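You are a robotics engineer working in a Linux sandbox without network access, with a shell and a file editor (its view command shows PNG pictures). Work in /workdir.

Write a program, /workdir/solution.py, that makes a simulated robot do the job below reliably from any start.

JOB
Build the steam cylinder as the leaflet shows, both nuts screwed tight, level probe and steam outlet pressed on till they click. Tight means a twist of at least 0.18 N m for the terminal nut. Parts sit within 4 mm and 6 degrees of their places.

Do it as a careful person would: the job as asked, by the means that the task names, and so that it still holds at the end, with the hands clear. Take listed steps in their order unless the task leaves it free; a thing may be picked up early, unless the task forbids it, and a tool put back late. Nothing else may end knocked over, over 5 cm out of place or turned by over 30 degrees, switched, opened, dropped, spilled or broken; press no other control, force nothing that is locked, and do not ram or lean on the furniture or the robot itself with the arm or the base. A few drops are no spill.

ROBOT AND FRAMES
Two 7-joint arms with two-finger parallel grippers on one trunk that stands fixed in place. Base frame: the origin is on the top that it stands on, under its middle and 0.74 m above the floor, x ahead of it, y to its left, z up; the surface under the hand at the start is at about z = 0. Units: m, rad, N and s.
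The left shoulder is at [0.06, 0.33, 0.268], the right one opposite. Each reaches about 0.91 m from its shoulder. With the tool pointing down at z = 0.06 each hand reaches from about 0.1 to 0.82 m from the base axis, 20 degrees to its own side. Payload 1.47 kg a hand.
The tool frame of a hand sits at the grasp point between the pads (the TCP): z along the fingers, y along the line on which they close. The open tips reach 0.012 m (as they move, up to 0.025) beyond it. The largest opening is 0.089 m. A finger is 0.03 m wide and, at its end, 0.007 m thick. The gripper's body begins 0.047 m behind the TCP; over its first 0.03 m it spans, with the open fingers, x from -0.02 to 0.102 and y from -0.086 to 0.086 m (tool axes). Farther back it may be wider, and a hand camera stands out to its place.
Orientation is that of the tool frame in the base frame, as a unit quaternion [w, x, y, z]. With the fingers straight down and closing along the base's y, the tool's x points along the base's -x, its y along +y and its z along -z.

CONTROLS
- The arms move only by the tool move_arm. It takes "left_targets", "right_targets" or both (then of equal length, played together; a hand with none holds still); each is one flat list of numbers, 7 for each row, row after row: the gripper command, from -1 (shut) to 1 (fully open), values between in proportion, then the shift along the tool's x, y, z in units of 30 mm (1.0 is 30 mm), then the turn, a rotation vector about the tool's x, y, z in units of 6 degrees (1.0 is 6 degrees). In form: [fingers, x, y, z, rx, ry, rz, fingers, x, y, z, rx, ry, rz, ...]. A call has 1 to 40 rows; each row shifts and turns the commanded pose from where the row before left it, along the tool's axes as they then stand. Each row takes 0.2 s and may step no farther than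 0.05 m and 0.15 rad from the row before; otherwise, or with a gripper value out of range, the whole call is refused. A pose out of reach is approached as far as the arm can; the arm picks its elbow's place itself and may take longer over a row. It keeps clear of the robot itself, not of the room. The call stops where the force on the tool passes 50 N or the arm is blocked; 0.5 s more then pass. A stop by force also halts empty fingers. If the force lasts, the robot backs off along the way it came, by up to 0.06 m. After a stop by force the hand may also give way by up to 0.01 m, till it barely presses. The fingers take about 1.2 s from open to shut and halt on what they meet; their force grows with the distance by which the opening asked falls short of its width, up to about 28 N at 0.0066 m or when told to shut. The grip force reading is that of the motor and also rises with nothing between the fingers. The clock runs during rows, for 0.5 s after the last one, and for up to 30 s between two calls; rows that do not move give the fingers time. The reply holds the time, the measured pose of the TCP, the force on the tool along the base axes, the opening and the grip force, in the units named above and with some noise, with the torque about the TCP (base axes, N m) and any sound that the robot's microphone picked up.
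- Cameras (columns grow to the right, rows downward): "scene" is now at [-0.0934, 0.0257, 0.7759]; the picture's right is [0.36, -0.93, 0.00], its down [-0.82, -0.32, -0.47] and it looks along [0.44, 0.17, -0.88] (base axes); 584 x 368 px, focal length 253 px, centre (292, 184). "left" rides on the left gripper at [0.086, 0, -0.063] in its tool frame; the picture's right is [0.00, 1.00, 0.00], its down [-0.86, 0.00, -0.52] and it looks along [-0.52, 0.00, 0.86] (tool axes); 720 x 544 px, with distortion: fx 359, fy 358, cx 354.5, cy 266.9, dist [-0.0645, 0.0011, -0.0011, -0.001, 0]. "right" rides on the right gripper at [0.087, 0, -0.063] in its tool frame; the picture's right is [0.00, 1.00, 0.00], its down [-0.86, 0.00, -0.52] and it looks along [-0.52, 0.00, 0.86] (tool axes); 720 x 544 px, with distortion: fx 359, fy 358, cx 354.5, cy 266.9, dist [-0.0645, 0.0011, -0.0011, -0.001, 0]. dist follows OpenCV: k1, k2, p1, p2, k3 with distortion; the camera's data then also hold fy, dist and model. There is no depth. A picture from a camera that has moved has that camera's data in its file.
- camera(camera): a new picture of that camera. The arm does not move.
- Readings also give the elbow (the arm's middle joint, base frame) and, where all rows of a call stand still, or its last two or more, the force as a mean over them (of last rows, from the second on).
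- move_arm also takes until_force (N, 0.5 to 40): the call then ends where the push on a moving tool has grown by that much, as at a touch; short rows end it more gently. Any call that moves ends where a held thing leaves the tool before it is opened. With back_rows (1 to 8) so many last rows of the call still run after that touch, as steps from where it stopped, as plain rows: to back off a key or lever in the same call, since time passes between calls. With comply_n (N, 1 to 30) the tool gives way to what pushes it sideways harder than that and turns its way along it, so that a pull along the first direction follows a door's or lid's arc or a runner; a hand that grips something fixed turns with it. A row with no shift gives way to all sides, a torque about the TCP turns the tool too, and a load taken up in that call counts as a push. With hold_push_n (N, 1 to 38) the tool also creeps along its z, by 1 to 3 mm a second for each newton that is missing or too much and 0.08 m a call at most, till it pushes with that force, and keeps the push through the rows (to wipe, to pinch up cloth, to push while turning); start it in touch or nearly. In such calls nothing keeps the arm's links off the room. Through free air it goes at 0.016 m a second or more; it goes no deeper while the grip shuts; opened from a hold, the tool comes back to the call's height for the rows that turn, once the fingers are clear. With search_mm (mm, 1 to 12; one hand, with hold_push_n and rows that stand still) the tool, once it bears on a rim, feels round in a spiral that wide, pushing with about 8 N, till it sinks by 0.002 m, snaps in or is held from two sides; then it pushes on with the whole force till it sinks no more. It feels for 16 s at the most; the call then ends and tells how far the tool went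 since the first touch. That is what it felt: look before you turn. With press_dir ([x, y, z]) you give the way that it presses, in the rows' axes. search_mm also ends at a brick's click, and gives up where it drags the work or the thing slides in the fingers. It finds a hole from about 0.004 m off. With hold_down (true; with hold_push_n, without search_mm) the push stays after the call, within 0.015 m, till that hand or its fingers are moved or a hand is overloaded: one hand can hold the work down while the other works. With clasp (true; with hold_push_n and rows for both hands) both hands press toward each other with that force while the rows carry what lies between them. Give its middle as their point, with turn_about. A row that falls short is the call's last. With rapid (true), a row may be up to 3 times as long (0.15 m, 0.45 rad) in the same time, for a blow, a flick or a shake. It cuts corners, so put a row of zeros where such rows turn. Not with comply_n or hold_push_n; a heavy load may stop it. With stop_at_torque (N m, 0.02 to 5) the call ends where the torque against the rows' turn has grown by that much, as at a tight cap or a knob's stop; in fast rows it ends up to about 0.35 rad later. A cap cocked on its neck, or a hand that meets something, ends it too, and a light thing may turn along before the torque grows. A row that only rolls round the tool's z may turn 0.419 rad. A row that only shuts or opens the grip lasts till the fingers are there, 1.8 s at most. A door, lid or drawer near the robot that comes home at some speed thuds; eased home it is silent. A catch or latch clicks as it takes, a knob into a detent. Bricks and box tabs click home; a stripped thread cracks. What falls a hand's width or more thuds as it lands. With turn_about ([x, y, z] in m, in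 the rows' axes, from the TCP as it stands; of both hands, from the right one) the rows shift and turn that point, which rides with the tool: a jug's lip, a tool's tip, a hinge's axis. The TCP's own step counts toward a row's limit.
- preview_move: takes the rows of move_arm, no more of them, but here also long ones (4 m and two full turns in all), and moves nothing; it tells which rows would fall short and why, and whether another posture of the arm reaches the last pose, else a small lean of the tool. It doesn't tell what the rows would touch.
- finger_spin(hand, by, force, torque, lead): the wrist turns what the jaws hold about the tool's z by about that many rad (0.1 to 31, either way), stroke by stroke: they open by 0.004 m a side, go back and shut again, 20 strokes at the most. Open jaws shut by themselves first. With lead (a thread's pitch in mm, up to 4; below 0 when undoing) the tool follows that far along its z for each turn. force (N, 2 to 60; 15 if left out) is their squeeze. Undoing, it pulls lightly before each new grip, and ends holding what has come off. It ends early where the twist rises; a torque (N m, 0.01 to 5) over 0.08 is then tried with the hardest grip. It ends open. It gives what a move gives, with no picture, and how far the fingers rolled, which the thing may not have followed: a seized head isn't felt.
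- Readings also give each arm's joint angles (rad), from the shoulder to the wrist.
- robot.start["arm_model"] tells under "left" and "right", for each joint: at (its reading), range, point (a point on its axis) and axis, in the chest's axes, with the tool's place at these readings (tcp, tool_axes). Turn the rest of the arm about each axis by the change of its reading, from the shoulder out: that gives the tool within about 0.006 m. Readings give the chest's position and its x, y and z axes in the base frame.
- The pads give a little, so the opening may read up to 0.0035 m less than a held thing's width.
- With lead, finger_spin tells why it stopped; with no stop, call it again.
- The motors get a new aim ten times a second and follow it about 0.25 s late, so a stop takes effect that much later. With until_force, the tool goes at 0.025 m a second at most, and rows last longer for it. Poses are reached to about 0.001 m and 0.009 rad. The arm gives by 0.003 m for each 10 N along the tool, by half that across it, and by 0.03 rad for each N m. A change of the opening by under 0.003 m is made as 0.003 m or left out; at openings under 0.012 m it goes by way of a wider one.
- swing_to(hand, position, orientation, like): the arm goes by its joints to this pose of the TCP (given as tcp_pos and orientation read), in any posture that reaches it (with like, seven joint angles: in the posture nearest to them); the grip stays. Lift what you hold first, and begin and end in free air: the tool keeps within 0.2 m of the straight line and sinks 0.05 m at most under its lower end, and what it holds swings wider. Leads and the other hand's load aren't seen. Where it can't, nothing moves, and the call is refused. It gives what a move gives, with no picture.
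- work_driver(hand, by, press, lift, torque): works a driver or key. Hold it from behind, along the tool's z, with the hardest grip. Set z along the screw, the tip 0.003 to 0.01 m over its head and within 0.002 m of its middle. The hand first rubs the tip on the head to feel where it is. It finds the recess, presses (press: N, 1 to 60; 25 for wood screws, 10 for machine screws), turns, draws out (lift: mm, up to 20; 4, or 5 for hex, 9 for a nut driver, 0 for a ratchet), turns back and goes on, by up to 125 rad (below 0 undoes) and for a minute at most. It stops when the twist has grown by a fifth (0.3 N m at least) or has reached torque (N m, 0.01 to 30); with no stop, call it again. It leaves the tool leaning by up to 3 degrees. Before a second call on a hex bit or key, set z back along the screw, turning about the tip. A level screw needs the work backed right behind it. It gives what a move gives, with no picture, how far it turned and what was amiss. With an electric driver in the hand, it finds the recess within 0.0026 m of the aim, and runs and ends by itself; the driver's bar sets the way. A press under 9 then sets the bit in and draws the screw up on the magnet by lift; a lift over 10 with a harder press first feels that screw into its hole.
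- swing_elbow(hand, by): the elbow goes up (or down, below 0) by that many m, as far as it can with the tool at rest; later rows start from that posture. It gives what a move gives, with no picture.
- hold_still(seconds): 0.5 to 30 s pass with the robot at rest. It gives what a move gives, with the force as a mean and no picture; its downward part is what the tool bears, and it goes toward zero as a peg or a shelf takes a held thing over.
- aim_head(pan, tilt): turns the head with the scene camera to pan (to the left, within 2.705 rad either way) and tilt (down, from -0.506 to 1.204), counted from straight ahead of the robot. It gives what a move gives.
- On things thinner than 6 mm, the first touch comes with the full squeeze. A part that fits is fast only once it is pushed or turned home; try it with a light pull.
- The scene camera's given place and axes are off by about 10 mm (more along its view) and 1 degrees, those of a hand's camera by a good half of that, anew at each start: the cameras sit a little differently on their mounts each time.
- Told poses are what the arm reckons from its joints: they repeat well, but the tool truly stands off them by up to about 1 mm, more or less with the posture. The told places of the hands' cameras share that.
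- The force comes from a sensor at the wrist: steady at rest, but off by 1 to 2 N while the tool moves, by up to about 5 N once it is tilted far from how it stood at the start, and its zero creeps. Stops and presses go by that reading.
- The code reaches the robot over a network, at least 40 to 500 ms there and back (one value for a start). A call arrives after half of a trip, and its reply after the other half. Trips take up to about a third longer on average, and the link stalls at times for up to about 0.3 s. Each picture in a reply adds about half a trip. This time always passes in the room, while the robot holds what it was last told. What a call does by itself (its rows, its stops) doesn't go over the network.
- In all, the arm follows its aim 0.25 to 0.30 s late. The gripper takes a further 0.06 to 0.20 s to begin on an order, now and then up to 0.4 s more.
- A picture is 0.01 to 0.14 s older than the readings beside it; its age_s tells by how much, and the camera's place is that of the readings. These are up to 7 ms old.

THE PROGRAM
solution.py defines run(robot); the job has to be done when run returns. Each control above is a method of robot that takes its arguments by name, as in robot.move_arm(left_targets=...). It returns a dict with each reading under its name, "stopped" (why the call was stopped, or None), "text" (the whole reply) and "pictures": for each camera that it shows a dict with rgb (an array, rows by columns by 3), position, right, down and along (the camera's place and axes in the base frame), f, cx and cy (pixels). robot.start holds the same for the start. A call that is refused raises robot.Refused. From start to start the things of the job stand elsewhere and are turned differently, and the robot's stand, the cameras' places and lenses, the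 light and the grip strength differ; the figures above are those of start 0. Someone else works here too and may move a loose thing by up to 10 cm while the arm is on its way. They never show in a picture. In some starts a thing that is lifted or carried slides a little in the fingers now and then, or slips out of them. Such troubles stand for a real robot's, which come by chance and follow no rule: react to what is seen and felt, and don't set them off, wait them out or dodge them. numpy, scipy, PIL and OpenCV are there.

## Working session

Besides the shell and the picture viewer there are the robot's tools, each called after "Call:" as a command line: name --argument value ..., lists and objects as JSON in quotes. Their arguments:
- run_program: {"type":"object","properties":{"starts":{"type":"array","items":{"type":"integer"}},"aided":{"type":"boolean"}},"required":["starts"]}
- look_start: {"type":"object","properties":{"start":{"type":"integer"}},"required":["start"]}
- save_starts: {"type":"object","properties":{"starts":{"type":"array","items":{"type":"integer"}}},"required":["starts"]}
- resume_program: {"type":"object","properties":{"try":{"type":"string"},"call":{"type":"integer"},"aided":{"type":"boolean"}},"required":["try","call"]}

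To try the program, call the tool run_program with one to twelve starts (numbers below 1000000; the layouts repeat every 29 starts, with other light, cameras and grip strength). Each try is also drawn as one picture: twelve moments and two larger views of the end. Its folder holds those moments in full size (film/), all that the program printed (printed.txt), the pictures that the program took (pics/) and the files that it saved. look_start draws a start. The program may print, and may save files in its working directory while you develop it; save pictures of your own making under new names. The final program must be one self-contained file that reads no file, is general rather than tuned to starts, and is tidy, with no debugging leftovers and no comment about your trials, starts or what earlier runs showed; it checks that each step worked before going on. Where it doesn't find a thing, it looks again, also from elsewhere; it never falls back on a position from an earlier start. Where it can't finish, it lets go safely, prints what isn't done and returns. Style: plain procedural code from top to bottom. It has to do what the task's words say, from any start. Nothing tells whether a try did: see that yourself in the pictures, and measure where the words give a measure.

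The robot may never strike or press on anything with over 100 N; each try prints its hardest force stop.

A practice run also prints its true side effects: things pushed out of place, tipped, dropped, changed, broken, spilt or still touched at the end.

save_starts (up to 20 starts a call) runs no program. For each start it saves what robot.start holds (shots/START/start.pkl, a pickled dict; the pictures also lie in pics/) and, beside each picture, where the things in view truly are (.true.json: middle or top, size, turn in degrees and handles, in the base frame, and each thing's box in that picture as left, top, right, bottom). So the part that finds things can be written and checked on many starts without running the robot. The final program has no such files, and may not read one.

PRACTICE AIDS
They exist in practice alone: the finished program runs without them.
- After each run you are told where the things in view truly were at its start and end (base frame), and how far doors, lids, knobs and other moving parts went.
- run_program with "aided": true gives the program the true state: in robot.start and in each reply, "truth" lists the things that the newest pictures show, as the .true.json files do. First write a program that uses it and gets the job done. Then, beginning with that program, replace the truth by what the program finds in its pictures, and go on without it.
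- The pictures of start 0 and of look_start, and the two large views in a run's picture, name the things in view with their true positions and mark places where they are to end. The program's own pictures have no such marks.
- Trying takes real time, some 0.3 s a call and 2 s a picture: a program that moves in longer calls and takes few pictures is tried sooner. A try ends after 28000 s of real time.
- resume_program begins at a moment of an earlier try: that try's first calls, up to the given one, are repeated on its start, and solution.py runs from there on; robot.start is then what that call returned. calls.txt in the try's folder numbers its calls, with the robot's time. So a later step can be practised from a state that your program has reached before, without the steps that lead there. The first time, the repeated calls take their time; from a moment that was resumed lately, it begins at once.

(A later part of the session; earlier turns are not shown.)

```bash
cd /workdir; cat src/i_handle.py src/j_build.py; cat devk.py; cat solution.py; cat ed.py
```

```text
# ---------------------------------------------------------------- handling a part

def come_down_on(part, grasp):
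    """Brings the open fingers round the part, after a last look. False if the arm cannot get there."""
    hand, kind = grasp["hand"], part["kind"]
    if not approach(hand, shift(z=0.045) @ grasp["tool"], grasp["opening"]) or not reachable(hand, grasp["tool"]):
        return False
    score, pose = follow([look(hand)], SOLIDS[kind], part["pose"], 0.005, (1.5, 1.5, 0.01, 0.01, 0.01, 0.01), bodies(part))
    if score < 0.6 * PLAUSIBLE:
        raise Trouble("the %s is no longer where it was" % kind)
    grasp["tool"] = pose @ inverse(part["pose"]) @ grasp["tool"]
    creep(hand, shift(z=-0.0007) @ grasp["tool"], 4, 0.004)
    if AIM[hand][2, 3] > grasp["tool"][2, 3] + 0.003:
        raise Trouble("the fingers met something on their way to the %s" % kind)
    return True


def pick(part, grasp):
    """Takes the part. False if the arm cannot get there."""
    hand = grasp["hand"]
    if not come_down_on(part, grasp):
        return False
    jaws(hand, 0)
    if not has_hold(hand, grasp):
        jaws(hand, grasp["opening"])
        raise Trouble("the fingers missed the %s" % part["kind"])
    across, _, along = apply(inverse(tool_pose(hand)), grasp["tool"][:3, 3])
    HELD[hand] = dict(grasp, planned=grasp["grip"], grip=shift(across, 0, along) @ grasp["grip"])
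    LOOSE[:] = [other for other in LOOSE if other is not part]
    return True


def measure_grip(view, grasp):
    """How the part sits in the fingers. It may have slid down, or, less likely, swung between the pads."""
    solids, others = SOLIDS[grasp["kind"]], bodies()
    pad, rest = view["tool"] @ grasp["pad"], inverse(grasp["pad"]) @ grasp["grip"]
    level_pad = pad @ about_y(lean_of(pad))
    _, pose = scan([view], solids, pad @ rest, 0.006, others, level_pad[:3, 1:3].T * [[0.25], [1]])
    score, pose = refine([view], solids, pose, (0.002, 0.4, 1.5, 0.3, 0.002, 1), others, level_pad)
    if score < 0.27:
        rough = sorted((scan([view], solids, pad @ about_y(angle) @ rest, 0.014, others, pad[:3, [0, 2]].T)
                        for angle in range(-45, 46, 3)), key=lambda fit: -fit[0])
        swung = best(refine([view], solids, fit[1], (1.5, 0.4, 1.5, 1, 3, 2), others, pad) for fit in rough[:3])
        score, pose = swung if swung[0] > score + 0.12 else (score, pose)
    if score < 0.6 * PLAUSIBLE:
        raise Trouble("the %s cannot be made out in the fingers" % grasp["kind"])
    return inverse(view["tool"]) @ pose


def present(hand, goal, height):
    """Brings the held part this high above the goal. Gives the view from there and the tool's pose at the goal."""
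    grasp, room = HELD[hand], room_without(None)
    for _ in range(3):
        tool = next((tool for tool in islice(placements(dict(grasp, grip=grasp["planned"]), goal, room), 8)
                     if approach(hand, shift(z=height) @ tool, 0) and reachable(hand, tool)), None)
        if tool is None:
            break
        view = look(hand)
        grasp["grip"] = measure_grip(view, grasp)
        corrected = tool @ grasp["planned"] @ inverse(grasp["grip"])
        if is_over(tool, corrected):
            return view, corrected
        grasp["planned"] = grasp["grip"]
    raise Trouble("the %s cannot be brought to its place in this grip" % grasp["kind"])


def release(hand):
    jaws(hand, HELD.pop(hand)["width"] + 0.007)
    lift_clear(hand)


def lay_down(hand, spot):
    """Lays the held part on the board. Gives it as a loose part."""
    _, tool = present(hand, spot, 0.03)
    glide(hand, shift(z=0.015) @ tool)
    creep(hand, shift(z=-0.002) @ tool, 3, 0.002)
    part = {"kind": HELD[hand]["kind"], "pose": spot["pose"]}
    LOOSE.insert(0, part)
    release(hand)
    return part


def let_go():
    """Puts back whatever is still between the fingers, and lifts the hands clear."""
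    for hand, grasp in list(HELD.items()):
        grasp["width"] = jaws(hand, 0)
        if grasp["width"] > 0.002 and approach(hand, shift(z=0.06) @ grasp["tool"], 0):
            creep(hand, shift(z=-0.002) @ grasp["tool"], 4, 0.003)
        release(hand)
    for hand in HANDS:
        lift_clear(hand)


# ---------------------------------------------------------------- the steps of the leaflet

def place_of(step):
    """The part's pose in the cylinder's frame."""
    return shift(*np.array(step[1:4]) / 1000) @ about_z(step[4])


def seat_of(step):
    """The goal at which the part is let go."""
    lean = 36 if step[0] in ("electrode", "probe", "outlet") else 8
    return goal_at(step[0], SCENE["shell"] @ shift(z=LET_GO.get(step[0], 0)) @ place_of(step), -lean, lean)


def gates(step):
    """Where the part's bottom has to be when it meets each of its guides, in the base frame."""
    reach = 0.06 if step[0] in ("bar", "lid") else 0.01
    for name in GUIDES[step[0]]:
        guides = [solid for solid in BUILT if solid["name"] == name
                  and np.linalg.norm((solid["centre"] - place_of(step)[:3, 3])[:2]) < reach]
        yield apply(SCENE["shell"], [*np.mean([solid["centre"][:2] for solid in guides], axis=0), top_of(guides[0])])


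def feel_for_hole(hand):
    down = AIM[hand][:3, :3].T @ -UP
    move(hand, AIM[hand], hold_push_n=8, search_mm=4, press_dir=down.tolist())


def sink(hand, level):
    """Lowers the tool to this level, feeling for the way in where the part catches. True if it gets there."""
    for second_go in (False, True):
        if second_go:
            feel_for_hole(hand)
        creep(hand, shift(z=min(0, level - 0.002 - AIM[hand][2, 3])) @ AIM[hand], 7, 0.003)
        if tool_pose(hand)[2, 3] < level + 0.002:
            return True
    return False


def insert(hand, step):
    """Lowers the held part into its seat and lets it go."""
    for _ in range(3):
        seat, before = seat_of(step), SCENE["shell"]
        view, tool = present(hand, seat, next(gates(step))[2] - seat["pose"][2, 3] + 0.022)
        grip = HELD[hand]["grip"]
        review_cylinder([view], [(SOLIDS[step[0]], view["tool"] @ grip)])
        tool = SCENE["shell"] @ inverse(before) @ tool
        tools = [shift(*(gate + 0.003 * UP - (tool @ grip)[:3, 3])) @ tool for gate in gates(step)]
        for above, below in zip(tools, tools[1:] + [tool]):
            if above is tools[0]:
                glide(hand, above)
                settle(hand, above, grip[:3, 3])
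            elif not creep(hand, shift(*(above[:2, 3] - last[:2, 3])) @ AIM[hand], 10):
                break
            last = above
            if not sink(hand, below[2, 3] + (0.002 if below is not tool else 0)):
                break
        else:
            release(hand)
            return
        glide(hand, shift(z=tools[0][2, 3] + 0.01 - AIM[hand][2, 3]) @ AIM[hand], 15)
    raise Trouble("the %s does not go into its place" % step[0])


def find_seated(step, raised_by):
    """Checks that the part sits in its place, this much above its final height. Gives it with its measured pose."""
    kind = step[0]
    expected = shift(z=raised_by) @ place_of(step)
    views = close_views(apply(SCENE["shell"], [*expected[:2, 3], 0.19]))
    score, pose = follow(views, SOLIDS[kind], SCENE["shell"] @ expected, 0.005, (1.5, 1.5, 1.5, 2, 2, 2), bodies())
    if score < PLAUSIBLE:
        raise Trouble("the %s is not in its place" % kind)
    return {"kind": kind, "pose": pose}, views


def note_built(step, pose, views):
    for solid in SOLIDS[step[0]]:
        BUILT.append(dict(placed(solid, place_of(step)), edges=solid["round"]))
    review_cylinder(views, [])


def tighten(nut):
    """Runs the nut down its stud until it takes the torque."""
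    room = room_without(None)
    upright = dict(nut, pose=shift(*nut["pose"][:3, 3]))
    for grasp in grasps("nut", upright["pose"]):
        if abs(lean_of(grasp["tool"])) < 1 and can_take(grasp, room, ROOMY):
            if come_down_on(upright, dict(grasp, opening=opening_for(grasp, ROOMY))):
                break
    else:
        raise Trouble("no hand can turn the nut")
    hand = grasp["hand"]
    for _ in range(6):
        reply = call("finger_spin", hand=hand, by=18, force=15, torque=TIGHT_TORQUE, lead=1.0)
        AIM[hand], OPENING[hand] = tool_pose(hand), reading(hand, "gripper_width")
        if reply["stopped"]:
            break
    jaws(hand, opening_for(grasp, ROOMY))
    lift_clear(hand)
    if "torque" not in (reply["stopped"] or ""):
        raise Trouble("the nut did not get tight")


def press_home(part):
    """Presses on the part's top with the shut fingers until it clicks."""
    kind, room = part["kind"], room_without(None)
    top = UP * max(map(top_of, SOLIDS[kind]))
    options = [(hand, hand_pose(apply(part["pose"], top) + finger_reach(0) * UP, yaw)) for hand in HANDS for yaw in range(0, 360, 45)]
    for hand, tool in sorted(options, key=lambda option: strain(*option)):
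        if (is_clear(hand_shape(0), shift(z=-LET_GO[kind]) @ tool, room, TIGHT) and in_reach(hand, tool, riding(hand), room)
                and approach(hand, shift(z=0.03) @ tool, 0)):
            break
    else:
        raise Trouble("no hand can press the %s" % kind)
    glide(hand, shift(z=0.008) @ tool)
    settle(hand, tool)
    free = np.array(reading(hand, "wrist_force"))
    creep(hand, shift(z=-0.03) @ AIM[hand], 4, 0.002)
    clicked, force = False, np.zeros(3)
    for _ in range(40):
        reply = move(hand, shift(*(0.00015 * force[:2]), -0.0025) @ AIM[hand], stop_at_torque=5)
        clicked, force = "heard" in reply["text"], reading(hand, "wrist_force") - free
        if clicked or reply["stopped"] or force[2] > 46:
            break
    move(hand, shift(z=0.02) @ tool_pose(hand), 0.005)
    lift_clear(hand)
    if not clicked:
        raise Trouble("the %s did not click" % kind)


def bring_to_seat(step):
    """Takes a part of the step's kind to its seat, laying it down on the way where it needs another grip."""
    kind = step[0]
    part = min((part for part in LOOSE if part["kind"] == kind), key=lambda part: tilt(part["pose"]), default=None)
    for _ in range(6):
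        if part is None or not inspect(part):
            raise Trouble("the %s was not found" % kind)
        seat = seat_of(step)
        grasp, goal = next((plan for plan in islice(plans(part, seat), 15) if pick(part, plan[0])), (None, None))
        if goal is seat:
            insert(grasp["hand"], step)
            return
        if goal is None:
            break
        part = lay_down(grasp["hand"], goal)
    raise Trouble("no way was found to grip the %s" % kind)


def do_step(step):
    kind = step[0]
    bring_to_seat(step)
    part, views = find_seated(step, LET_GO[kind] if kind in ("nut", "probe", "outlet") else 0)
    if kind in ("nut", "probe", "outlet"):
        (tighten if kind == "nut" else press_home)(part)
        part, views = find_seated(step, 0)
    note_built(step, part["pose"], views)


def run(robot):
    connect(robot)
    kinds, done = [step[0] for step in STEPS], 0
    try:
        take_stock(kinds, get_bearings())
        setbacks = 0
        while done < len(STEPS):
            try:
                do_step(STEPS[done])
                done, setbacks = done + 1, 0
            except Trouble as trouble:
                setbacks += 1
                if setbacks > 3:
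                    raise
                print("Trying again:", trouble)
                let_go()
                take_stock(kinds[done:])
    except Trouble as trouble:
        print("Stopped:", trouble)
        let_go()
    for hand in HANDS:
        park(hand)
    print("Not done: " + ", ".join(kinds[done:]) if kinds[done:] else "The steam cylinder is built.")
# dev logging wrapped round the solution's functions
import pickle, builtins, time, traceback
def log(*a): builtins.print(*a,file=open('log.txt','a'))
def r1(v,k=1000): return np.round(np.array(v)*k,1).tolist()
def now(): return '%6.1f %4.0f #%d'%(ROBOT['now']['time_s'],time.process_time(),NCALL[0])
NCALL=[0]; TRUTH={}; NPIC=[0]
HH={'strainer':108,'electrode':160,'bar':10,'gasket':5,'lid':24,'washer':5,'nut':14,'probe':56,'outlet':46}
def compare(kind,pose):
    c=apply(pose,[0,0,HH[kind]/2000]); ts=[t for t in TRUTH.get('last',[]) if kind in t['name']]
    o='%s %s t%.1f h%.0f'%(kind,r1(c),tilt(pose),heading(pose[:3,2] if 20<tilt(pose)<160 else pose[:3,0]))
    if not ts: return o
    t=min(ts,key=lambda t:np.linalg.norm(c-t['centre']))
    return o+' ERR %s true t%d y%d'%(r1(c-t['centre']),t['tilt'],t['yaw'])
def wrap(name,after=None,before=None):
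    f=globals()[name]
    def g(*a,**k):
        if before: before(*a,**k)
        r=f(*a,**k)
        if after: after(r,*a,**k)
        return r
    globals()[name]=g
def a_call(r,control,**k):
    NCALL[0]+=1
    if r.get('truth') and r.get('pictures'): TRUTH['last']=r['truth']
    h=k.get('hand') or k.get('camera') or ('left' if 'left_targets' in k else 'right')
    t=[l for l in r['text'].split('\n') if l.strip() and not l.startswith(('left_','right_','chest','head','time_s','left joints','right joints'))]
    t=' | '.join(t).replace('the force on the tool changed by as much as was asked; the commanded pose now lies on the row\'s line, as far along as the tool got','TOUCH')
    if control=='camera': builtins.print(now(),'camera',h,file=open('calls.log','a')); return
    line=(now(),control[:5],h[0],{a:b for a,b in k.items() if a in('until_force','hold_push_n','search_mm')} or '','p',r1(r[h+'_tcp_pos']),'y%.0f l%.0f'%(heading(tool_pose(h)[:3,1])-90,lean_of(tool_pose(h))),'q',np.round(np.degrees(r[h+'_joint angles'])).astype(int).tolist(),'F',r[h+'_wrist_force'],'w',r[h+'_gripper_width'],t[:300])
    builtins.print(*line,file=open('calls.log','a'))
    if 'hold_push_n' in k or 'heard' in t or control=='finger_spin' or (r['stopped'] and 'TOUCH' not in t): log('   ',*line)
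wrap('call',a_call)
def a_look(v,hand):
    v['n']=NPIC[0]=NPIC[0]+1
    if SAVE: pickle.dump(dict(pic=v['lens'],hand=hand,tool=v['tool'],w=v['opening'],truth=TRUTH.get('last'),state=(MOUNT,WHITE,SCENE,BUILT,LOOSE,HELD)),open('v%03d.pkl'%v['n'],'wb'))
wrap('look',a_look)
def vs(views): return 'v'+','.join(str(v['n']) for v in views)
wrap('calibrate',lambda r,h,a,b:log(now(),'cal',h,'%.2f'%r,r1(SCENE['shell'][:3,3]),'%.1f'%heading(SCENE['shell'][:3,0]),r1(MOUNT[h][:3,3])))
wrap('take_stock',lambda r,k,v=None:log(now(),'stock',len(LOOSE),'of',len(k),' '.join('%s%s t%.0f'%(p['kind'][0],np.round(middle(p['kind'],p['pose'])[:2]*1000).astype(int).tolist(),tilt(p['pose'])) for p in LOOSE)))
LEAD=[0]
wrap('leads',lambda r,v,k,c:(LEAD.__setitem__(0,0),(len(r)<c or r[c-1][0]<SURE) and log(now(),'  leads',k,['%.2f %s'%(s,r1(middle(k,p))) for s,p in r])),lambda *a:LEAD.__setitem__(0,1))
wrap('identify',lambda r,v,k,*a:LEAD[0] or log(now(),'  identify',vs(v),'%.2f'%r[0],compare(k,r[1]) if r[1] is not None else None))
def kind_of(solids): return next((k for k in HH if SOLIDS[k] is solids),None)
wrap('follow',lambda r,v,s,p,*a:kind_of(s) and log(now(),'  follow',vs(v),'%.2f'%r[0],'d',r1(middle(kind_of(s),r[1])-middle(kind_of(s),p)),compare(kind_of(s),r[1])))
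wrap('come_down_on',lambda r,p,g:r or log(now(),'  UNREACHABLE'),lambda p,g:log(now(),'  grasp',g['hand'],'y%.0f l%.0f'%(heading(g['tool'][:3,1])-90,lean_of(g['tool'])),r1(g['tool'][:3,3]),'w',g['width'],'open %.4f'%g['opening'],'pad',r1(g['pad'][:3,3])))
BEST=[]
wrap('refine',lambda r,*a:BEST.append(round(r[0],2)))
def a_grip(r,v,g):
    d=inverse(g['pad'])@r@inverse(g['grip'])@g['pad']
    log(now(),'  grip',vs([v]),r1(BEST,100),'d',r1(d[:3,3]),r1(turn_vector(d),57.3),'w',v['opening'],compare(g['kind'],v['tool']@r),'PRIOR',compare(g['kind'],v['tool']@g['grip']).split('ERR')[-1].split('true')[0])
wrap('measure_grip',a_grip,lambda *a:BEST.clear())
wrap('review_cylinder',lambda r,v,o:log(now(),'  review',vs(v),r1(SCENE['shell'][:3,3]),'%.1f'%heading(SCENE['shell'][:3,0]),' '.join(s['name'][0]+str(r1(s['centre'][:2])) for s in BUILT if s['name'] in('stud','collar','peg')),[t['centre'] for t in TRUTH.get('last',[]) if 'shell' in t['name']]))
wrap('sink',lambda r,h,l:log(now(),'  sink',r,'dz %.1f'%((tool_pose(h)[2,3]-l)*1000),'F',reading(h,'wrist_force')))
wrap('lay_down',None,lambda h,s:log(now(),'  lay down at',r1(s['pose'][:3,3]),'t%.0f'%tilt(s['pose'])))
def b_step(step):
    pickle.dump((MOUNT,WHITE,SCENE,BUILT,LOOSE,AIM,OPENING),open('state%02d.pkl'%STEPS.index(step),'wb')); log(now(),'STEP',STEPS.index(step),step[0])
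wrap('do_step',None,b_step)
def print(*a): log(now(),'PRINT',*a); builtins.print(*a)
run0=run
def run(robot):
    try: run0(robot)
    except Exception: log(traceback.format_exc()); builtins.print('CRASH')
import glob
SAVE=True
for f in sorted(glob.glob('/workdir/src/*.py'))+['/workdir/devk.py']: exec(compile(open(f).read(),f,'exec'))
def sub(p,*pairs):
    p='/workdir/src/'+p if not p.startswith('/') else p
    s=open(p).read()
    for a,b in pairs:
        assert s.count(a)==1,(p,a,s.count(a))
        s=s.replace(a,b)
    open(p,'w').write(s)
def redef(p,name,new):
    """replaces a top level function"""
    import re
    p='/workdir/src/'+p; s=open(p).read()
    i=s.index('def %s('%name); m=re.search(r'\n\n\n(?=\S)',s[i:]); j=i+m.start() if m else len(s)
    s=s[:i]+new.strip('\n')+s[j:] if new.strip() else s[:i].rstrip('\n')+s[j:]
    open(p,'w').write(s.rstrip('\n')+'\n')
```

```bash
cd /workdir; ls runs | tail -12; cut -c1-230 runs/021_start2/log.txt | head -150
```

```text
017_start54
018_start40
019_start0
019_start2
020_start0
020_start2
020_start6
020_start9
021_start0
021_start2
021_start6
021_start9
  25.4    3 #21 cal left 0.66 [354.5, 179.1, 0.0] -0.1 [-3.1, 4.5, -3.0]
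  61.1    4 #43 cal right 0.65 [353.4, 180.0, 0.0] -0.1 [-0.5, -0.2, -0.3]
  61.1    5 #43   leads electrode ['0.33 [428.6, -47.7, 110.2]', '0.32 [428.8, 17.8, 110.1]']
  73.9    5 #51   identify v13,14 0.47 electrode [428.6, -46.9, 92.6] t1.5 h90 ERR [-1.4, 0.1, 0.6] true t1 y-90
  89.5    6 #60   identify v15,16 0.42 electrode [429.2, 17.2, 92.4] t1.7 h90 ERR [-0.8, -0.8, 0.4] true t1 y-90
  89.5   18 #60 stock 12 of 12 e[429, -47] t2 e[429, 17] t2 s[396, -123] t0 l[440, 369] t0 g[270, 370] t0 b[224, 180] t0 o[229, -13] t101 p[211, -49] t90 w[319, -40] t0 w[319, 20] t0 n[216, -179] t0 n[186, 74] t0
  89.5   18 #60 STEP 0 strainer
 117.5   19 #69   identify v17,18 0.64 strainer [395.5, -123.0, 65.6] t0.0 h-0 ERR [-1.5, -0.0, -0.4] true t0 y-64
 117.5   19 #69   grasp right y-148 l0 [395.4, -123.0, 125.9] w 0.0128 open 0.0268 pad [0.0, 0.0, 14.9]
 126.0   20 #74   follow v19 0.65 d [0.1, 0.1, 0.0] strainer [395.5, -122.9, 66.0] t0.0 h-0 ERR [-1.5, 0.1, 0.0] true t0 y-64
 141.2   20 #82   grip v20 [35.0] d [0.0, -1.2, 2.1] [-0.4, 0.0, 0.0] w 0.0128 strainer [352.9, 180.6, 117.2] t0.2 h-120 ERR [-2.1, -1.4, 0.2] true t1 y-40 PRIOR  [-1.3, -1.9, 2.3] 
 141.2   20 #82   review v20 [353.6, 180.0, 0.6] -0.1  [[0.355, 0.18, 0.081]]
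 148.1   20 #87   sink True dz -0.7 F [0.2, -0.1, 1.5]
 159.1   20 #94   follow v21,22 0.44 d [1.0, -0.0, -0.9] strainer [354.7, 179.9, 77.8] t0.6 h-0 ERR [-0.3, -0.1, -0.2] true t0 y-40
 159.1   20 #94   review v21,22 [354.5, 179.3, -0.0] -0.1 p[0.2, 0.4] [[0.355, 0.18, 0.081]]
 159.1   20 #94 STEP 1 electrode
 173.6   21 #103   identify v23,24 0.46 electrode [428.4, -46.8, 92.7] t1.7 h90 ERR [-1.6, 0.2, 0.7] true t1 y-90
 173.6   21 #103   grasp left y-180 l0 [428.7, -48.8, 162.3] w 0.0057 open 0.0197 pad [0.0, 0.0, 4.6]
 185.9   21 #110   follow v25 0.37 d [0.0, -1.3, -0.0] electrode [428.5, -48.0, 92.7] t1.7 h90 ERR [-1.5, -1.0, 0.7] true t1 y-90
 204.5   21 #118   grip v26 [42.0] d [0.0, -0.2, -4.3] [-0.0, -0.0, 0.7] w 0.0056 electrode [355.0, 229.2, 159.7] t0.0 h89 ERR [-1.0, 0.2, 4.7] true t0 y-90 PRIOR  [-1.0, 0.1, 0.4] 
 204.5   21 #118   review v26 [354.4, 179.4, 0.6] -0.1 p[0.5, 0.7] [[0.355, 0.18, 0.081]]
     226.8   21 #121 move_ l {'hold_push_n': 8, 'search_mm': 4} p [355.7, 226.3, 173.8] y-180 l-1 q [18, -28, 1, 153, 0, 55, 19] F [-1.2, 2.5, 7.6] w 0.0056 the left tool went since the first touch: [0.0003, -0.0028, -0.0007]
 228.0   21 #122   sink False dz 3.6 F [0.3, 2.1, 0.0]
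 231.7   22 #125   grip v27 [42.0] d [0.0, 0.3, 2.1] [0.0, 0.0, -0.8] w 0.0056 electrode [353.1, 229.1, 158.7] t0.6 h90 ERR [-0.9, 0.1, 1.7] true t1 y-90 PRIOR  [-0.9, 0.4, 3.8] 
 231.7   22 #125   review v27 [355.0, 178.6, 0.5] -0.2 p[0.6, 0.7] [[0.356, 0.179, 0.081]]
 239.7   22 #130   sink True dz 1.8 F [-0.5, 0.3, 0.3]
 251.3   22 #138   follow v28,29 0.56 d [0.2, -0.2, 0.7] electrode [355.2, 228.4, 105.2] t0.2 h90 ERR [-0.8, -0.6, 1.2] true t0 y-90
 251.3   22 #138   review v28,29 [355.1, 178.4, -0.0] -0.1 p[0.3, 0.5] c[-0.1, 50.0] s[0.2, 50.0] [[0.356, 0.179, 0.081]]
 251.3   22 #138 STEP 2 electrode
 260.6   23 #145   identify v30,31 0.44 electrode [429.3, 17.1, 92.2] t1.6 h90 ERR [-0.7, -0.9, 0.2] true t1 y-90
 260.6   23 #145   grasp left y-180 l0 [429.5, 15.1, 161.7] w 0.0057 open 0.0197 pad [0.0, 0.0, 4.6]
 268.6   23 #151   follow v32 0.39 d [-0.2, 0.1, 0.0] electrode [429.1, 17.2, 92.2] t1.6 h90 ERR [-0.9, -0.8, 0.2] true t1 y-90
 286.6   23 #159   grip v33 [47.0] d [0.0, 1.1, -1.9] [0.4, 0.0, 0.7] w 0.0056 electrode [355.2, 128.0, 158.6] t0.3 h89 ERR [-0.8, -1.0, 1.6] true t0 y-90 PRIOR  [-0.8, -0.3, -0.4] 
 286.6   23 #159   review v33 [355.0, 178.8, 0.2] -0.1 p[0.5, 0.3] c[0.1, 50.0] s[-0.1, 50.4] [[0.356, 0.179, 0.081]]
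     311.8   23 #165 move_ l {'hold_push_n': 8, 'search_mm': 4} p [359.2, 127.5, 173.2] y-181 l-0 q [33, -17, 1, 144, 0, 53, 34] F [-0.4, 3.1, 4.1] w 0.0056 the left tool went since the first touch: [0.0032, -0.0025, 0.0]
 313.1   23 #166   sink True dz 2.0 F [-0.9, 2.5, 0.6]
 324.6   23 #174   follow v34,35 0.44 d [-0.6, -2.4, 0.6] electrode [354.2, 126.9, 104.7] t1.4 h89 ERR [-0.8, -1.1, 0.7] true t2 y-90
 324.6   24 #174   review v34,35 [355.0, 179.2, -0.3] -0.2 p[0.3, 0.6] c[0.2, 49.9] s[0.3, 49.9] c[-0.5, -53.0] s[-0.5, -53.5] [[0.355, 0.18, 0.081]]
 324.6   24 #174 STEP 3 bar
 339.1   25 #182   identify v36,37 0.64 bar [223.3, 180.0, 28.1] t0.0 h-0 ERR [-1.7, 0.0, 1.1] true t0 y-90
 339.1   26 #182   grasp right y-90 l-30 [223.3, 123.1, 47.2] w 0.026 open 0.0400 pad [0.0, 0.0, 19.8]
 351.2   27 #188   follow v38 0.57 d [0.4, -0.7, 0.0] bar [223.7, 179.3, 27.0] t0.0 h-0 ERR [-1.3, -0.7, 0.0] true t0 y-90
 356.1   27 #190   lay down at [443.2, -179.5, 12.0] t0
 369.1   27 #195   grip v39 [48.0] d [0.4, 1.8, -0.7] [-0.2, 0.0, 0.3] w 0.0259 bar [441.0, -179.8, 54.9] t0.2 h-0 ERR [-2.0, 1.2, 0.9] true t0 y90 PRIOR  [0.2, 1.2, 0.2] 
 392.6   28 #208   identify v40,41 0.65 bar [444.0, -179.7, 17.8] t0.0 h-0 ERR [-1.0, 0.3, 0.8] true t0 y90
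 392.6   28 #208   grasp right y-90 l0 [444.0, -179.7, 38.3] w 0.026 open 0.0400 pad [0.0, 0.0, 21.3]
 396.4   28 #211   follow v42 0.45 d [-0.6, -0.4, 0.0] bar [443.4, -180.0, 17.0] t0.0 h-0 ERR [-1.6, -0.0, 0.0] true t0 y90
 409.6   28 #219   grip v43 [36.0] d [-0.0, -1.4, 3.1] [-0.0, -0.0, -0.1] w 0.0259 bar [353.9, 178.6, 207.3] t0.2 h180 ERR [-1.1, -0.4, 0.3] true t0 y90 PRIOR  [0.3, -0.4, 3.3] 
 409.6   28 #219   review v43 [354.0, 179.9, 0.2] 0.1 p[0.3, 0.6] c[0.1, 50.1] s[0.3, 49.9] c[-0.5, -53.0] s[-0.5, -53.5] [[0.355, 0.18, 0.081]]
 415.3   28 #221   sink True dz -2.8 F [0.1, 0.4, 0.0]
 417.6   28 #223   sink True dz -3.0 F [0.3, 0.2, -0.3]
 420.7   28 #225   sink True dz 0.4 F [-1.0, 0.2, 3.2]
 434.1   28 #233   follow v44,45 0.66 d [1.7, 0.7, 0.8] bar [355.7, 180.6, 118.0] t2.1 h-0 ERR [-0.3, -0.4, 1.0] true t0 y90
 434.1   29 #233   review v44,45 [354.9, 179.1, 0.1] -0.7 p[0.4, 0.5] c[-0.8, 52.3] s[-0.3, 52.3] c[0.4, -48.4] s[0.2, -47.8] [[0.355, 0.18, 0.081]]
 434.1   29 #233 STEP 4 gasket
 445.5   29 #240   identify v46,47 0.71 gasket [269.7, 369.1, 24.6] t0.1 h0 ERR [-0.3, -0.9, -0.4] true t0 y-90
 445.5   29 #240   grasp left y-114 l0 [334.8, 340.1, 48.3] w 0.008400000000000001 open 0.0224 pad [0.0, 0.0, 23.5]
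 455.0   30 #245   follow v48 0.75 d [-0.7, 0.0, 0.0] gasket [268.9, 369.2, 24.7] t0.1 h0 ERR [-1.1, -0.8, -0.3] true t0 y-90
 470.8   30 #253   grip v49 [66.0] d [0.0, 0.4, -0.0] [0.1, 0.0, -0.9] w 0.0083 gasket [354.0, 178.8, 174.4] t0.1 h173 ERR [-1.0, -0.2, 0.4] true t0 y-163 PRIOR  [0.2, 0.1, 0.2] 
 470.8   30 #253   review v49 [354.9, 179.1, -0.1] -0.6 p[0.7, -0.1] c[-0.7, 52.3] s[-0.3, 53.2] c[0.2, -48.4] s[-1.7, -46.9] [[0.355, 0.18, 0.081]]
 476.2   30 #258   sink True dz 0.1 F [-1.1, 1.2, 4.1]
 489.6   30 #266   follow v50,51 0.69 d [0.2, -0.9, -0.2] gasket [355.1, 178.3, 139.2] t0.3 h-1 ERR [-0.9, -0.7, -0.8] true t0 y-164
 489.6   30 #266   review v50,51 [355.0, 178.9, -0.1] -0.1 p[0.2, 0.6] c[-0.1, 52.0] s[-0.1, 52.5] c[0.1, -46.9] s[-0.4, -46.7] [[0.355, 0.18, 0.081]]
 489.6   30 #266 STEP 5 lid
 501.1   31 #273   identify v52,53 0.58 lid [439.9, 369.2, 25.1] t0.0 h-0 ERR [-0.1, -0.8, 1.1] true t0 y-90
 501.1   32 #273   grasp left y-180 l0 [439.9, 369.2, 44.9] w 0.024 open 0.0380 pad [0.0, 0.0, 16.9]
 511.5   32 #278   follow v54 0.34 d [-0.8, 0.1, 0.0] lid [439.1, 369.3, 24.0] t0.0 h-0 ERR [-0.9, -0.7, 0.0] true t0 y-90
 525.7   32 #286   grip v55 [38.0] d [0.0, 0.3, -0.7] [-0.1, 0.0, 0.0] w 0.0259 lid [355.6, 178.6, 220.2] t0.1 h-0 ERR [-1.4, -0.4, 1.2] true t0 y-90 PRIOR  [-1.4, -0.1, 0.4] 
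 525.7   32 #286   review v55 [354.8, 179.3, -0.2] -0.1 p[0.2, 0.6] c[-0.1, 52.0] s[-0.1, 52.5] c[0.1, -46.9] s[-0.4, -46.7] [[0.355, 0.18, 0.081]]
 533.4   32 #291   sink True dz -2.1 F [0.2, -0.2, -1.0]
 536.0   32 #293   sink True dz 1.4 F [-0.5, -0.3, 0.3]
 546.8   32 #301   follow v56,57 0.54 d [0.9, -0.1, 0.3] lid [355.7, 179.2, 154.0] t0.1 h-0 ERR [-0.3, -0.8, 0.0] true t0 y-90
 546.8   33 #301   review v56,57 [355.3, 179.1, -0.3] -0.3 p[0.2, 0.6] c[-0.1, 52.0] s[-0.2, 50.1] c[0.1, -46.9] s[-0.3, -50.5] [[0.356, 0.18, 0.081]]
 546.8   33 #301 STEP 6 washer
 558.0   33 #308   identify v58,59 0.54 washer [319.4, 19.1, 24.0] t0.0 h0 ERR [-0.6, -0.9, 0.0] true t0 y-90
 558.0   33 #308   grasp left y-233 l0 [319.4, 19.1, 43.8] w 0.024 open 0.0380 pad [0.0, 0.0, 20.4]
 566.7   33 #313   follow v60 0.53 d [-0.6, 0.7, -0.0] washer [318.8, 19.8, 23.5] t0.0 h0 ERR [-1.2, -0.2, -0.5] true t0 y-90
 581.3   33 #321   grip v61 [33.0] d [-0.0, 0.8, -0.4] [0.0, 0.0, 0.0] w 0.0237 washer [354.7, 228.6, 207.7] t0.2 h154 ERR [-1.3, -0.4, 0.7] true t0 y-63 PRIOR  [-1.0, 0.3, 0.3] 
 581.3   34 #321   review v61 [355.4, 179.0, 0.5] -0.3 p[0.2, 0.6] c[-0.1, 52.0] s[-0.3, 50.0] c[0.1, -46.9] s[-0.3, -50.1] [[0.356, 0.18, 0.081]]
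     605.9   34 #327 move_ l {'hold_push_n': 8, 'search_mm': 4} p [356.3, 228.2, 183.9] y-205 l-0 q [18, -28, 1, 151, 1, 57, -7] F [-2.6, 2.0, 8.7] w 0.0237 the left tool went since the first touch: [-0.0002, -0.001, -0.001]
 606.7   34 #328   sink True dz -1.0 F [-3.3, 2.2, 10.6]
 618.2   34 #336   follow v62,63 0.61 d [0.9, -1.5, -0.4] washer [356.5, 227.4, 164.6] t1.7 h-0 ERR [-0.5, -0.6, -0.4] true t0 y-59
 618.2   34 #336   review v62,63 [355.2, 178.0, 0.5] -0.2 p[0.2, 0.6] c[-0.1, 52.0] s[0.4, 49.3] c[0.1, -46.9] s[-0.3, -49.8] [[0.356, 0.179, 0.081]]
 618.2   34 #336 STEP 7 washer
 634.0   34 #345   identify v64,65 0.58 washer [318.5, -40.4, 23.8] t0.0 h0 ERR [-1.5, -0.4, -0.2] true t0 y-90
 634.0   35 #345   grasp right y-128 l0 [318.5, -40.4, 43.8] w 0.024 open 0.0380 pad [0.0, 0.0, 20.4]
 642.6   35 #350   follow v66 0.54 d [-0.1, 0.0, -0.0] washer [318.4, -40.4, 23.5] t0.0 h0 ERR [-1.6, -0.4, -0.5] true t0 y-90
 655.8   35 #358   grip v67 [35.0] d [-0.0, -1.4, 0.1] [-0.1, 0.0, -0.1] w 0.0237 washer [354.0, 128.5, 208.3] t0.2 h-120 ERR [-2.0, -0.5, 0.3] true t0 y-83 PRIOR  [-0.8, -1.2, 0.4] 
 655.8   35 #358   review v67 [354.5, 178.6, -0.3] -0.5 p[0.2, 0.6] c[-0.1, 52.0] s[-0.9, 49.9] c[0.1, -46.9] s[-0.3, -49.7] [[0.356, 0.179, 0.081]]
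 662.7   35 #363   sink True dz 0.1 F [-0.4, -0.2, 3.2]
 675.9   35 #371   follow v68,69 0.59 d [1.8, 0.1, 0.3] washer [355.9, 128.7, 164.5] t1.6 h-1 ERR [-0.1, -0.3, -0.5] true t0 y-83
 675.9   36 #371   review v68,69 [355.3, 178.7, 0.0] 0.1 p[0.2, 0.6] c[-0.1, 52.0] s[0.7, 48.8] c[0.1, -46.9] s[-0.3, -49.6] [[0.356, 0.179, 0.081]]
 675.9   36 #371 STEP 8 nut
 692.2   36 #380   identify v70,71 0.53 nut [215.8, -178.9, 19.3] t0.0 h0 ERR [-1.2, 0.1, 0.3] true t0 y-109
 692.2   36 #380   grasp left y-259 l0 [215.8, -178.9, 40.8] w 0.0256 open 0.0396 pad [0.0, 0.0, 19.8]
 707.5   36 #387   follow v72 0.43 d [-0.0, -1.0, 0.0] nut [215.8, -179.9, 19.0] t0.0 h0 ERR [-1.2, -0.9, 0.0] true t0 y-109
 722.9   37 #395   grip v73 [41.0] d [-0.0, 0.5, -1.3] [0.0, 0.0, 0.0] w 0.0256 nut [354.9, 228.3, 214.4] t0.3 h157 ERR [-0.1, -0.7, 1.4] true t0 y-47 PRIOR  [0.1, -0.3, 0.1] 
 722.9   37 #395   review v73 [355.1, 178.3, 0.6] 0.1 p[0.2, 0.6] c[-0.1, 52.0] s[3.0, 48.3] c[0.1, -46.9] s[-0.3, -49.4] [[0.356, 0.179, 0.081]]
 727.2   37 #397   sink True dz 0.8 F [-0.5, 0.0, 0.8]
 737.1   37 #405   follow v74,75 0.45 d [0.5, -1.6, 0.1] nut [355.6, 226.7, 180.7] t1.6 h0 ERR [-0.4, -1.3, 0.7] true t0 y-47
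 737.1   37 #405   grasp left y-195 l0 [355.8, 226.7, 202.6] w 0.0256 open 0.0396 pad [0.0, 0.0, 19.8]
 742.8   37 #409   follow v76 0.46 d [-0.2, 0.3, -0.0] nut [355.6, 226.9, 180.7] t0.0 h-0 ERR [-0.4, -1.1, 0.7] true t0 y-47
     811.2   37 #411 finge l  p [356.3, 229.0, 199.6] y33 l-0 q [59, -37, -36, 148, -23, 65, -108] F [0.0, -0.3, -0.2] w 0.0392 fingers rolled: 17.994 | strokes: 7
     875.4   37 #412 finge l  p [356.1, 228.7, 197.1] y-56 l0 q [89, -61, -56, 146, -48, 82, -175] F [0.2, 0.1, 0.2] w 0.0392 fingers rolled: 17.279 | strokes: 7
     900.6   37 #413 finge l  p [355.7, 230.1, 196.6] y25 l0 q [65, -40, -41, 149, -28, 66, -112] F [0.0, 0.0, 0.2] w 0.0397 fingers rolled: 2.304 | strokes: 3 | stopped: the twist at the wrist rose to the torque asked for
 912.4   38 #421   follow v77,78 0.43 d [-0.7, 0.6, -0.2] nut [354.4, 228.9, 174.4] t1.5 h0 ERR [-0.6, -1.1, 0.4] true t0 y-49
 912.4   38 #421   review v77,78 [354.4, 178.6, 0.4] 0.4 p[0.2, 0.6] c[-0.1, 52.0] s[0.0, 49.5] c[0.1, -46.9] s[-0.6, -49.5] [[0.355, 0.18, 0.081]]
 912.4   38 #421 STEP 9 nut
 926.7   39 #429   identify v79,80 0.58 nut [185.4, 74.9, 19.0] t0.0 h0 ERR [-1.6, -0.1, -0.0] true t0 y-145
 926.7   39 #429   grasp right y-106 l0 [185.4, 74.9, 40.8] w 0.0256 open 0.0396 pad [0.0, 0.0, 19.8]
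 935.7   39 #434   follow v81 0.45 d [0.1, -0.1, 0.0] nut [185.5, 74.7, 19.0] t0.0 h0 ERR [-1.5, -0.3, 0.0] true t0 y-145
 950.6   39 #442   grip v82 [49.0] d [-0.0, -1.4, -1.0] [-0.0, 0.0, -0.1] w 0.0256 nut [353.4, 128.7, 214.6] t0.1 h-125 ERR [-1.6, 0.7, 0.6] true t2 y-166 PRIOR  [-0.4, -0.1, -0.4] 
 950.6   39 #442   review v82 [353.6, 179.6, 0.6] 0.3 p[0.2, 0.6] c[-0.1, 52.0] s[0.8, 49.8] c[0.1, -46.9] s[-0.6, -49.6] [[0.355, 0.18, 0.081]]
 957.2   39 #447   sink True dz 0.2 F [1.2, 0.1, 4.3]
 970.4   40 #455   follow v83,84 0.54 d [1.0, -0.2, 0.3] nut [355.0, 129.4, 180.9] t1.9 h0 ERR [-0.0, -0.6, 0.9] true t0 y-167
 970.4   40 #455   grasp left y-210 l0 [355.2, 129.3, 202.8] w 0.0256 open 0.0396 pad [0.0, 0.0, 19.8]
 975.9   40 #459   follow v85 0.47 d [-0.1, 0.5, -0.0] nut [355.1, 129.7, 180.9] t0.0 h-0 ERR [0.1, -0.3, 0.9] true t0 y-167
    1044.2   40 #461 finge l  p [354.7, 130.1, 201.3] y19 l0 q [41, -21, -6, 142, -3, 58, -125] F [0.3, 0.2, 0.4] w 0.0384 fingers rolled: 17.994 | strokes: 7
    1109.5   40 #462 finge l  p [353.1, 130.0, 199.5] y-61 l0 q [101, -42, -58, 140, -38, 70, -175] F [0.2, 0.2, 0.1] w 0.0384 fingers rolled: 17.104 | strokes: 6
    1134.5   40 #463 finge l  p [353.6, 128.8, 198.5] y26 l0 q [72, -25, -35, 142, -17, 60, -105] F [0.4, -0.2, 0.3] w 0.0384 fingers rolled: 2.286 | strokes: 3 | stopped: the twist at the wrist rose to the torque asked for
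1145.7   41 #471   follow v86,87 0.53 d [0.8, -0.9, 1.0] nut [354.8, 128.7, 175.6] t2.1 h0 ERR [0.8, -0.3, 1.6] true t0 y-168
1145.7   41 #471   review v86,87 [354.5, 179.4, 0.5] -0.2 p[0.2, 0.6] c[-0.1, 52.0] s[1.2, 49.8] c[0.1, -46.9] s[-0.4, -49.7] [[0.355, 0.18, 0.081]]
1145.7   41 #471 STEP 10 probe
1157.7   41 #478   identify v88,89 0.48 probe [200.3, -63.5, 19.8] t90.0 h52 ERR [-1.7, -1.5, -0.2] true t90 y-38
1157.7   45 #478   grasp left y52 l0 [194.2, -71.4, 38.6] w 0.0048 open 0.0188 pad [0.0, 0.0, 18.6]
1170.8   45 #483   follow v90 0.49 d [-0.0, -0.0, -0.0] probe [200.3, -63.6, 20.0] t90.0 h52 ERR [-1.7, -1.6, -0.0] true t90 y-38
1175.4   45 #485   lay down at [411.3, -211.5, 20.0] t90
1187.6   45 #491   grip v91 [44.0] d [-0.0, 0.3, -0.6] [0.0, 0.0, -0.2] w 0.0056 probe [431.2, -191.4, 51.3] t89.8 h45 ERR [-0.8, -1.4, 1.3] true t90 y-45 PRIOR  [-0.6, -1.6, 0.7] 
1215.0   46 #505   identify v92,93 0.42 probe [431.7, -191.0, 20.6] t90.0 h46 ERR [-1.3, 0.0, 0.6] true t90 y-45
1215.0   46 #505   grasp right y46 l-68 [452.6, -169.4, 36.8] w 0.016 open 0.0300 pad [-11.0, 0.0, 17.5]
1226.8   46 #510   follow v94 0.47 d [0.4, 0.8, 0.0] probe [432.1, -190.2, 20.0] t90.0 h46 ERR [-0.9, 0.8, 0.0] true t90 y-45
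1243.8   46 #518   grip v95 [40.0] d [-0.2, -1.6, -0.5] [0.2, -0.0, -0.2] w 0.0157 probe [305.0, 181.1, 207.1] t0.4 h-81 ERR [-2.0, 0.1, 0.1] true t0 y107 PRIOR  [-0.3, 0.3, -0.5] 
1243.8   46 #518   review v95 [353.6, 180.3, 0.6] -0.5 p[0.2, 0.6] c[-0.1, 52.0] s[1.2, 49.8] c[0.1, -46.9] s[-0.4, -49.7] [[0.355, 0.18, 0.081]]
    1254.8   46 #524 move_ r {'hold_push_n': 8, 'search_mm': 4} p [304.6, 195.9, 193.5] y-82 l23 q [68, 43, 3, 59, -12, 98, -27] F [0.3, 1.0, 0.4] w 0.0157 the right tool went since the first touch: [-0.0008, -0.0004, -0.0181] | s
1255.6   46 #525   sink True dz -9.3 F [0.4, 0.8, -0.4]
1270.2   47 #534   follow v96,97 0.34 d [0.6, -0.7, -2.0] probe [306.0, 180.0, 171.6] t0.7 h-0 ERR [-1.0, -0.0, 7.6] true t1 y106
    1290.9   47 #551 move_ l  p [306.1, 179.4, 202.3] y-225 l-0 q [30, -36, 1, 153, 0, 62, -14] F [-1.5, 0.5, 15.2] w 0.0 heard: snap
1301.0   47 #558   follow v98,99 0.63 d [0.7, -1.1, -1.8] probe [306.1, 179.9, 148.8] t1.4 h-0 ERR [-0.9, -0.1, -1.2] true t0 y106
1301.0   47 #558   review v98,99 [354.8, 179.0, 0.5] -0.4 p[0.2, 0.6] c[-0.1, 52.0] s[-0.5, 50.2] c[0.1, -46.9] s[-0.1, -50.0] [[0.355, 0.18, 0.081]]
1301.0   47 #558 STEP 11 outlet
1312.6   48 #565   identify v100,101 0.49 outlet [222.8, -14.6, 27.6] t101.0 h-174 ERR [-1.2, -0.6, 0.6] true t101 y-84
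1312.6   57 #565   grasp left y-174 l0 [210.1, -16.0, 41.2] w 0.0228 open 0.0368 pad [0.0, 0.0, 15.9]
1332.7   57 #571   follow v102 0.43 d [-0.4, 0.1, -0.0] outlet [222.4, -14.6, 27.7] t101.0 h-174 ERR [-1.6, -0.6, 0.7] true t101 y-84
1337.5   57 #573   lay down at [431.6, -191.2, 32.1] t101
1348.3   57 #578   grip v103 [30.0] d [0.0, 0.4, 1.7] [-0.0, 0.0, -0.1] w 0.0227 outlet [447.6, -174.9, 57.3] t100.9 h45 ERR [0.6, 0.1, -0.7] true t101 y135 PRIOR  [0.8, -0.1, 1.0] 
1374.2   58 #592   identify v104,105 0.50 outlet [446.5, -176.0, 27.4] t101.0 h45 ERR [-1.5, 0.0, 0.4] true t101 y135
1374.2   58 #592   grasp right y45 l-68 [463.8, -158.6, 38.6] w 0.0228 open 0.0368 pad [-8.0, 0.0, 15.9]
1386.0   59 #597   follow v106 0.52 d [1.0, 1.2, -0.0] outlet [447.5, -174.8, 27.7] t101.0 h45 ERR [-0.5, 1.2, 0.7] true t101 y135
1401.7   59 #604   grip v107 [38.0] d [-0.6, 0.2, -0.9] [0.0, 0.0, -0.0] w 0.0227 outlet [354.7, 179.1, 212.5] t0.1 h173 ERR [0.7, 0.1, 1.5] true t0 y-97 PRIOR  [0.7, 0.2, 0.4] 
1401.7   59 #604   review v107 [354.0, 180.0, 0.7] -0.5 p[0.2, 0.6] c[-0.1, 52.0] s[-0.5, 50.2] c[0.1, -46.9] s[-0.1, -50.0] [[0.355, 0.18, 0.081]]
```

```bash
cd /workdir; grep -n "thud" runs/02*/calls.log | cut -c1-260; grep -n "STEP 3" -A12 runs/021_start6/log.txt | cut -c1-260; tail -32 runs/021_start6/calls.log | cut -c1-200
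```

```text
runs/021_start6/calls.log:181: 392.3   27 #181 move_ l  p [445.3, -122.7, 229.1] y-90 l25 q [43, 12, 1, 108, 25, 45, 119] F [0.3, 0.2, -0.3] w 0.0 heard: thud | stopped in row 5 (left hand): the held thing left the tool; the commanded pose is now the measured 
36: 330.2   23 #156 STEP 3 bar
37- 346.6   24 #164   identify v32,33 0.63 bar [223.9, 179.9, 28.1] t0.0 h0 ERR [-1.1, -0.1, 1.1] true t0 y-90
38- 346.6   26 #164   grasp left y-270 l25 [224.0, 124.6, 48.0] w 0.026 open 0.0400 pad [0.0, 0.0, 19.8]
39- 365.6   26 #171   follow v34 0.57 d [1.2, 1.1, 0.0] bar [225.1, 181.0, 27.0] t0.0 h0 ERR [0.1, 1.0, 0.0] true t0 y-90
40- 371.6   26 #173   lay down at [445.4, -178.9, 12.0] t0
41- 385.6   27 #178   grip v35 [22.0, 55.0, 39.0, 53.0] d [-1.7, 0.2, 8.1] [0.1, 21.4, 0.5] w 0.0259 bar [444.9, -180.1, 29.0] t21.3 h-91 ERR [-0.1, -1.1, -21.0] true t3 y90 PRIOR  [0.0, -0.1, 2.8] 
42- 385.6   27 #178 PRINT Trying again: the bar cannot be brought to its place in this grip
43-     392.3   27 #181 move_ l  p [445.3, -122.7, 229.1] y-90 l25 q [43, 12, 1, 108, 25, 45, 119] F [0.3, 0.2, -0.3] w 0.0 heard: thud | stopped in row 5 (left hand): the held thing left the tool; the commanded pose is now the measured one
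44- 392.3   27 #181 PRINT Stopped: the left hand was stopped: stopped in row 5 (left hand): the held thing left the tool; the commanded pose is now the measured one
45- 400.5   27 #185 PRINT Not done: bar, gasket, lid, washer, washer, nut, nut, probe, outlet
 326.9   22 #154 camera left
 330.2   22 #155 swing l  p [355.2, 130.7, 309.6] y-135 l-0 q [32, -24, 2, 127, 1, 77, 78] F [0.1, 0.0, 0.0] w 0.0888 
 330.2   22 #156 camera left
 334.2   23 #157 swing l  p [299.5, 550.1, 330.2] y-180 l-0 q [-44, -30, 1, 128, 1, 82, -43] F [0.1, 0.2, 0.1] w 0.0888 
 337.4   23 #158 swing r  p [223.9, 180.2, 285.0] y0 l0 q [69, 12, 3, 93, -1, 76, -107] F [-0.1, 0.0, 0.3] w 0.0888 
 339.7   23 #159 move_ r  p [224.6, 179.5, 147.7] y0 l-0 q [68, 17, 5, 109, -2, 54, -107] F [-0.7, 0.0, 0.2] w 0.0888 
 339.7   23 #160 camera right
 342.2   23 #161 move_ r  p [224.2, 179.7, 285.1] y0 l-0 q [66, 11, 7, 94, -1, 75, -107] F [-0.4, -0.2, 0.1] w 0.0888 
 344.9   23 #162 swing r  p [224.7, 180.1, 284.8] y-90 l0 q [70, 12, 2, 93, 0, 76, -18] F [-0.5, -0.3, 0.2] w 0.0888 
 346.6   23 #163 move_ r  p [224.6, 179.9, 227.8] y-90 l0 q [70, 13, 3, 101, -1, 66, -17] F [-0.4, -0.1, 0.4] w 0.0888 
 346.6   23 #164 camera right
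 351.8   26 #165 move_ r  p [224.1, 179.6, 285.0] y-90 l0 q [69, 11, 3, 94, -1, 75, -17] F [-0.4, -0.3, 0.0] w 0.0888 
 355.0   26 #166 swing r  p [299.9, -519.5, 329.5] y-180 l0 q [-40, -34, 1, 131, 1, 83, -39] F [-0.2, -0.2, 0.3] w 0.0888 
 358.0   26 #167 swing l  p [223.5, 124.8, 288.6] y-270 l25 q [60, -24, 2, 129, -11, 97, -27] F [0.1, 0.2, 0.3] w 0.0888 
 359.9   26 #168 move_ l  p [223.9, 124.9, 288.7] y-270 l25 q [60, -24, 2, 129, -11, 97, -27] F [0.2, 0.3, 0.3] w 0.0403 
 362.2   26 #169 move_ l  p [223.3, 124.5, 153.0] y-270 l25 q [59, -16, 3, 146, -11, 73, -23] F [-0.1, 0.2, 0.4] w 0.0403 
 365.6   26 #170 move_ l {'until_force': 8} p [224.8, 123.8, 92.8] y-270 l25 q [58, -8, 3, 150, -13, 62, -21] F [0.1, 0.1, 0.6] w 0.0403 
 365.6   26 #171 camera left
 369.6   26 #172 move_ l {'until_force': 4} p [225.0, 124.8, 47.1] y-270 l25 q [57, -1, 3, 152, -15, 52, -18] F [-0.1, 0.0, 0.5] w 0.0403 
 371.6   26 #173 move_ l  p [224.9, 125.1, 46.9] y-270 l25 q [57, -1, 3, 152, -15, 52, -18] F [0.1, 0.1, 0.4] w 0.0259 
 376.9   26 #174 move_ l {'until_force': 15} p [224.6, 125.6, 151.5] y-270 l25 q [60, -16, 1, 146, -12, 73, -23] F [0.1, 0.2, 0.0] w 0.0259 
 378.8   26 #175 move_ l  p [225.1, 125.2, 288.3] y-270 l25 q [59, -24, 3, 129, -11, 97, -28] F [0.0, 0.3, -0.1] w 0.0259 
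 382.7   26 #176 swing l  p [445.7, -123.3, 288.6] y-90 l25 q [44, 10, 0, 102, 22, 53, 123] F [0.2, 0.3, -0.5] w 0.0259 
 385.6   26 #177 move_ l  p [445.1, -123.1, 72.6] y-90 l25 q [41, 27, 6, 114, 36, 25, 105] F [0.0, 0.1, -0.1] w 0.0259 
 385.6   26 #178 camera left
 387.6   27 #179 move_ l  p [445.4, -122.9, 72.4] y-90 l25 q [41, 27, 6, 114, 36, 25, 105] F [0.3, 0.2, -0.4] w 0.0259 
 390.7   27 #180 move_ l {'until_force': 15} p [444.8, -122.9, 116.5] y-90 l25 q [42, 22, 4, 114, 32, 30, 110] F [0.3, 0.3, -0.5] w 0.0259 
 392.3   27 #181 move_ l  p [445.3, -122.7, 229.1] y-90 l25 q [43, 12, 1, 108, 25, 45, 119] F [0.3, 0.2, -0.3] w 0.0 heard: thud | stopped in row 5 (left hand): the held thing left the tool; the comma
 393.4   27 #182 move_ l  p [445.1, -123.1, 229.5] y-90 l25 q [43, 12, 1, 108, 25, 44, 119] F [0.3, 0.3, -0.2] w 0.0 
 394.6   27 #183 move_ l  p [445.1, -123.1, 229.4] y-90 l25 q [43, 12, 1, 108, 25, 44, 119] F [0.3, 0.2, -0.3] w 0.0081 
 396.3   27 #184 move_ l  p [445.2, -122.9, 288.5] y-90 l25 q [43, 10, 1, 102, 22, 53, 123] F [0.4, 0.3, -0.3] w 0.0081 
 400.5   27 #185 swing l  p [299.6, 550.0, 330.0] y-180 l-0 q [-44, -30, 1, 128, 1, 82, -43] F [0.4, 0.2, 0.0] w 0.0081 
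```

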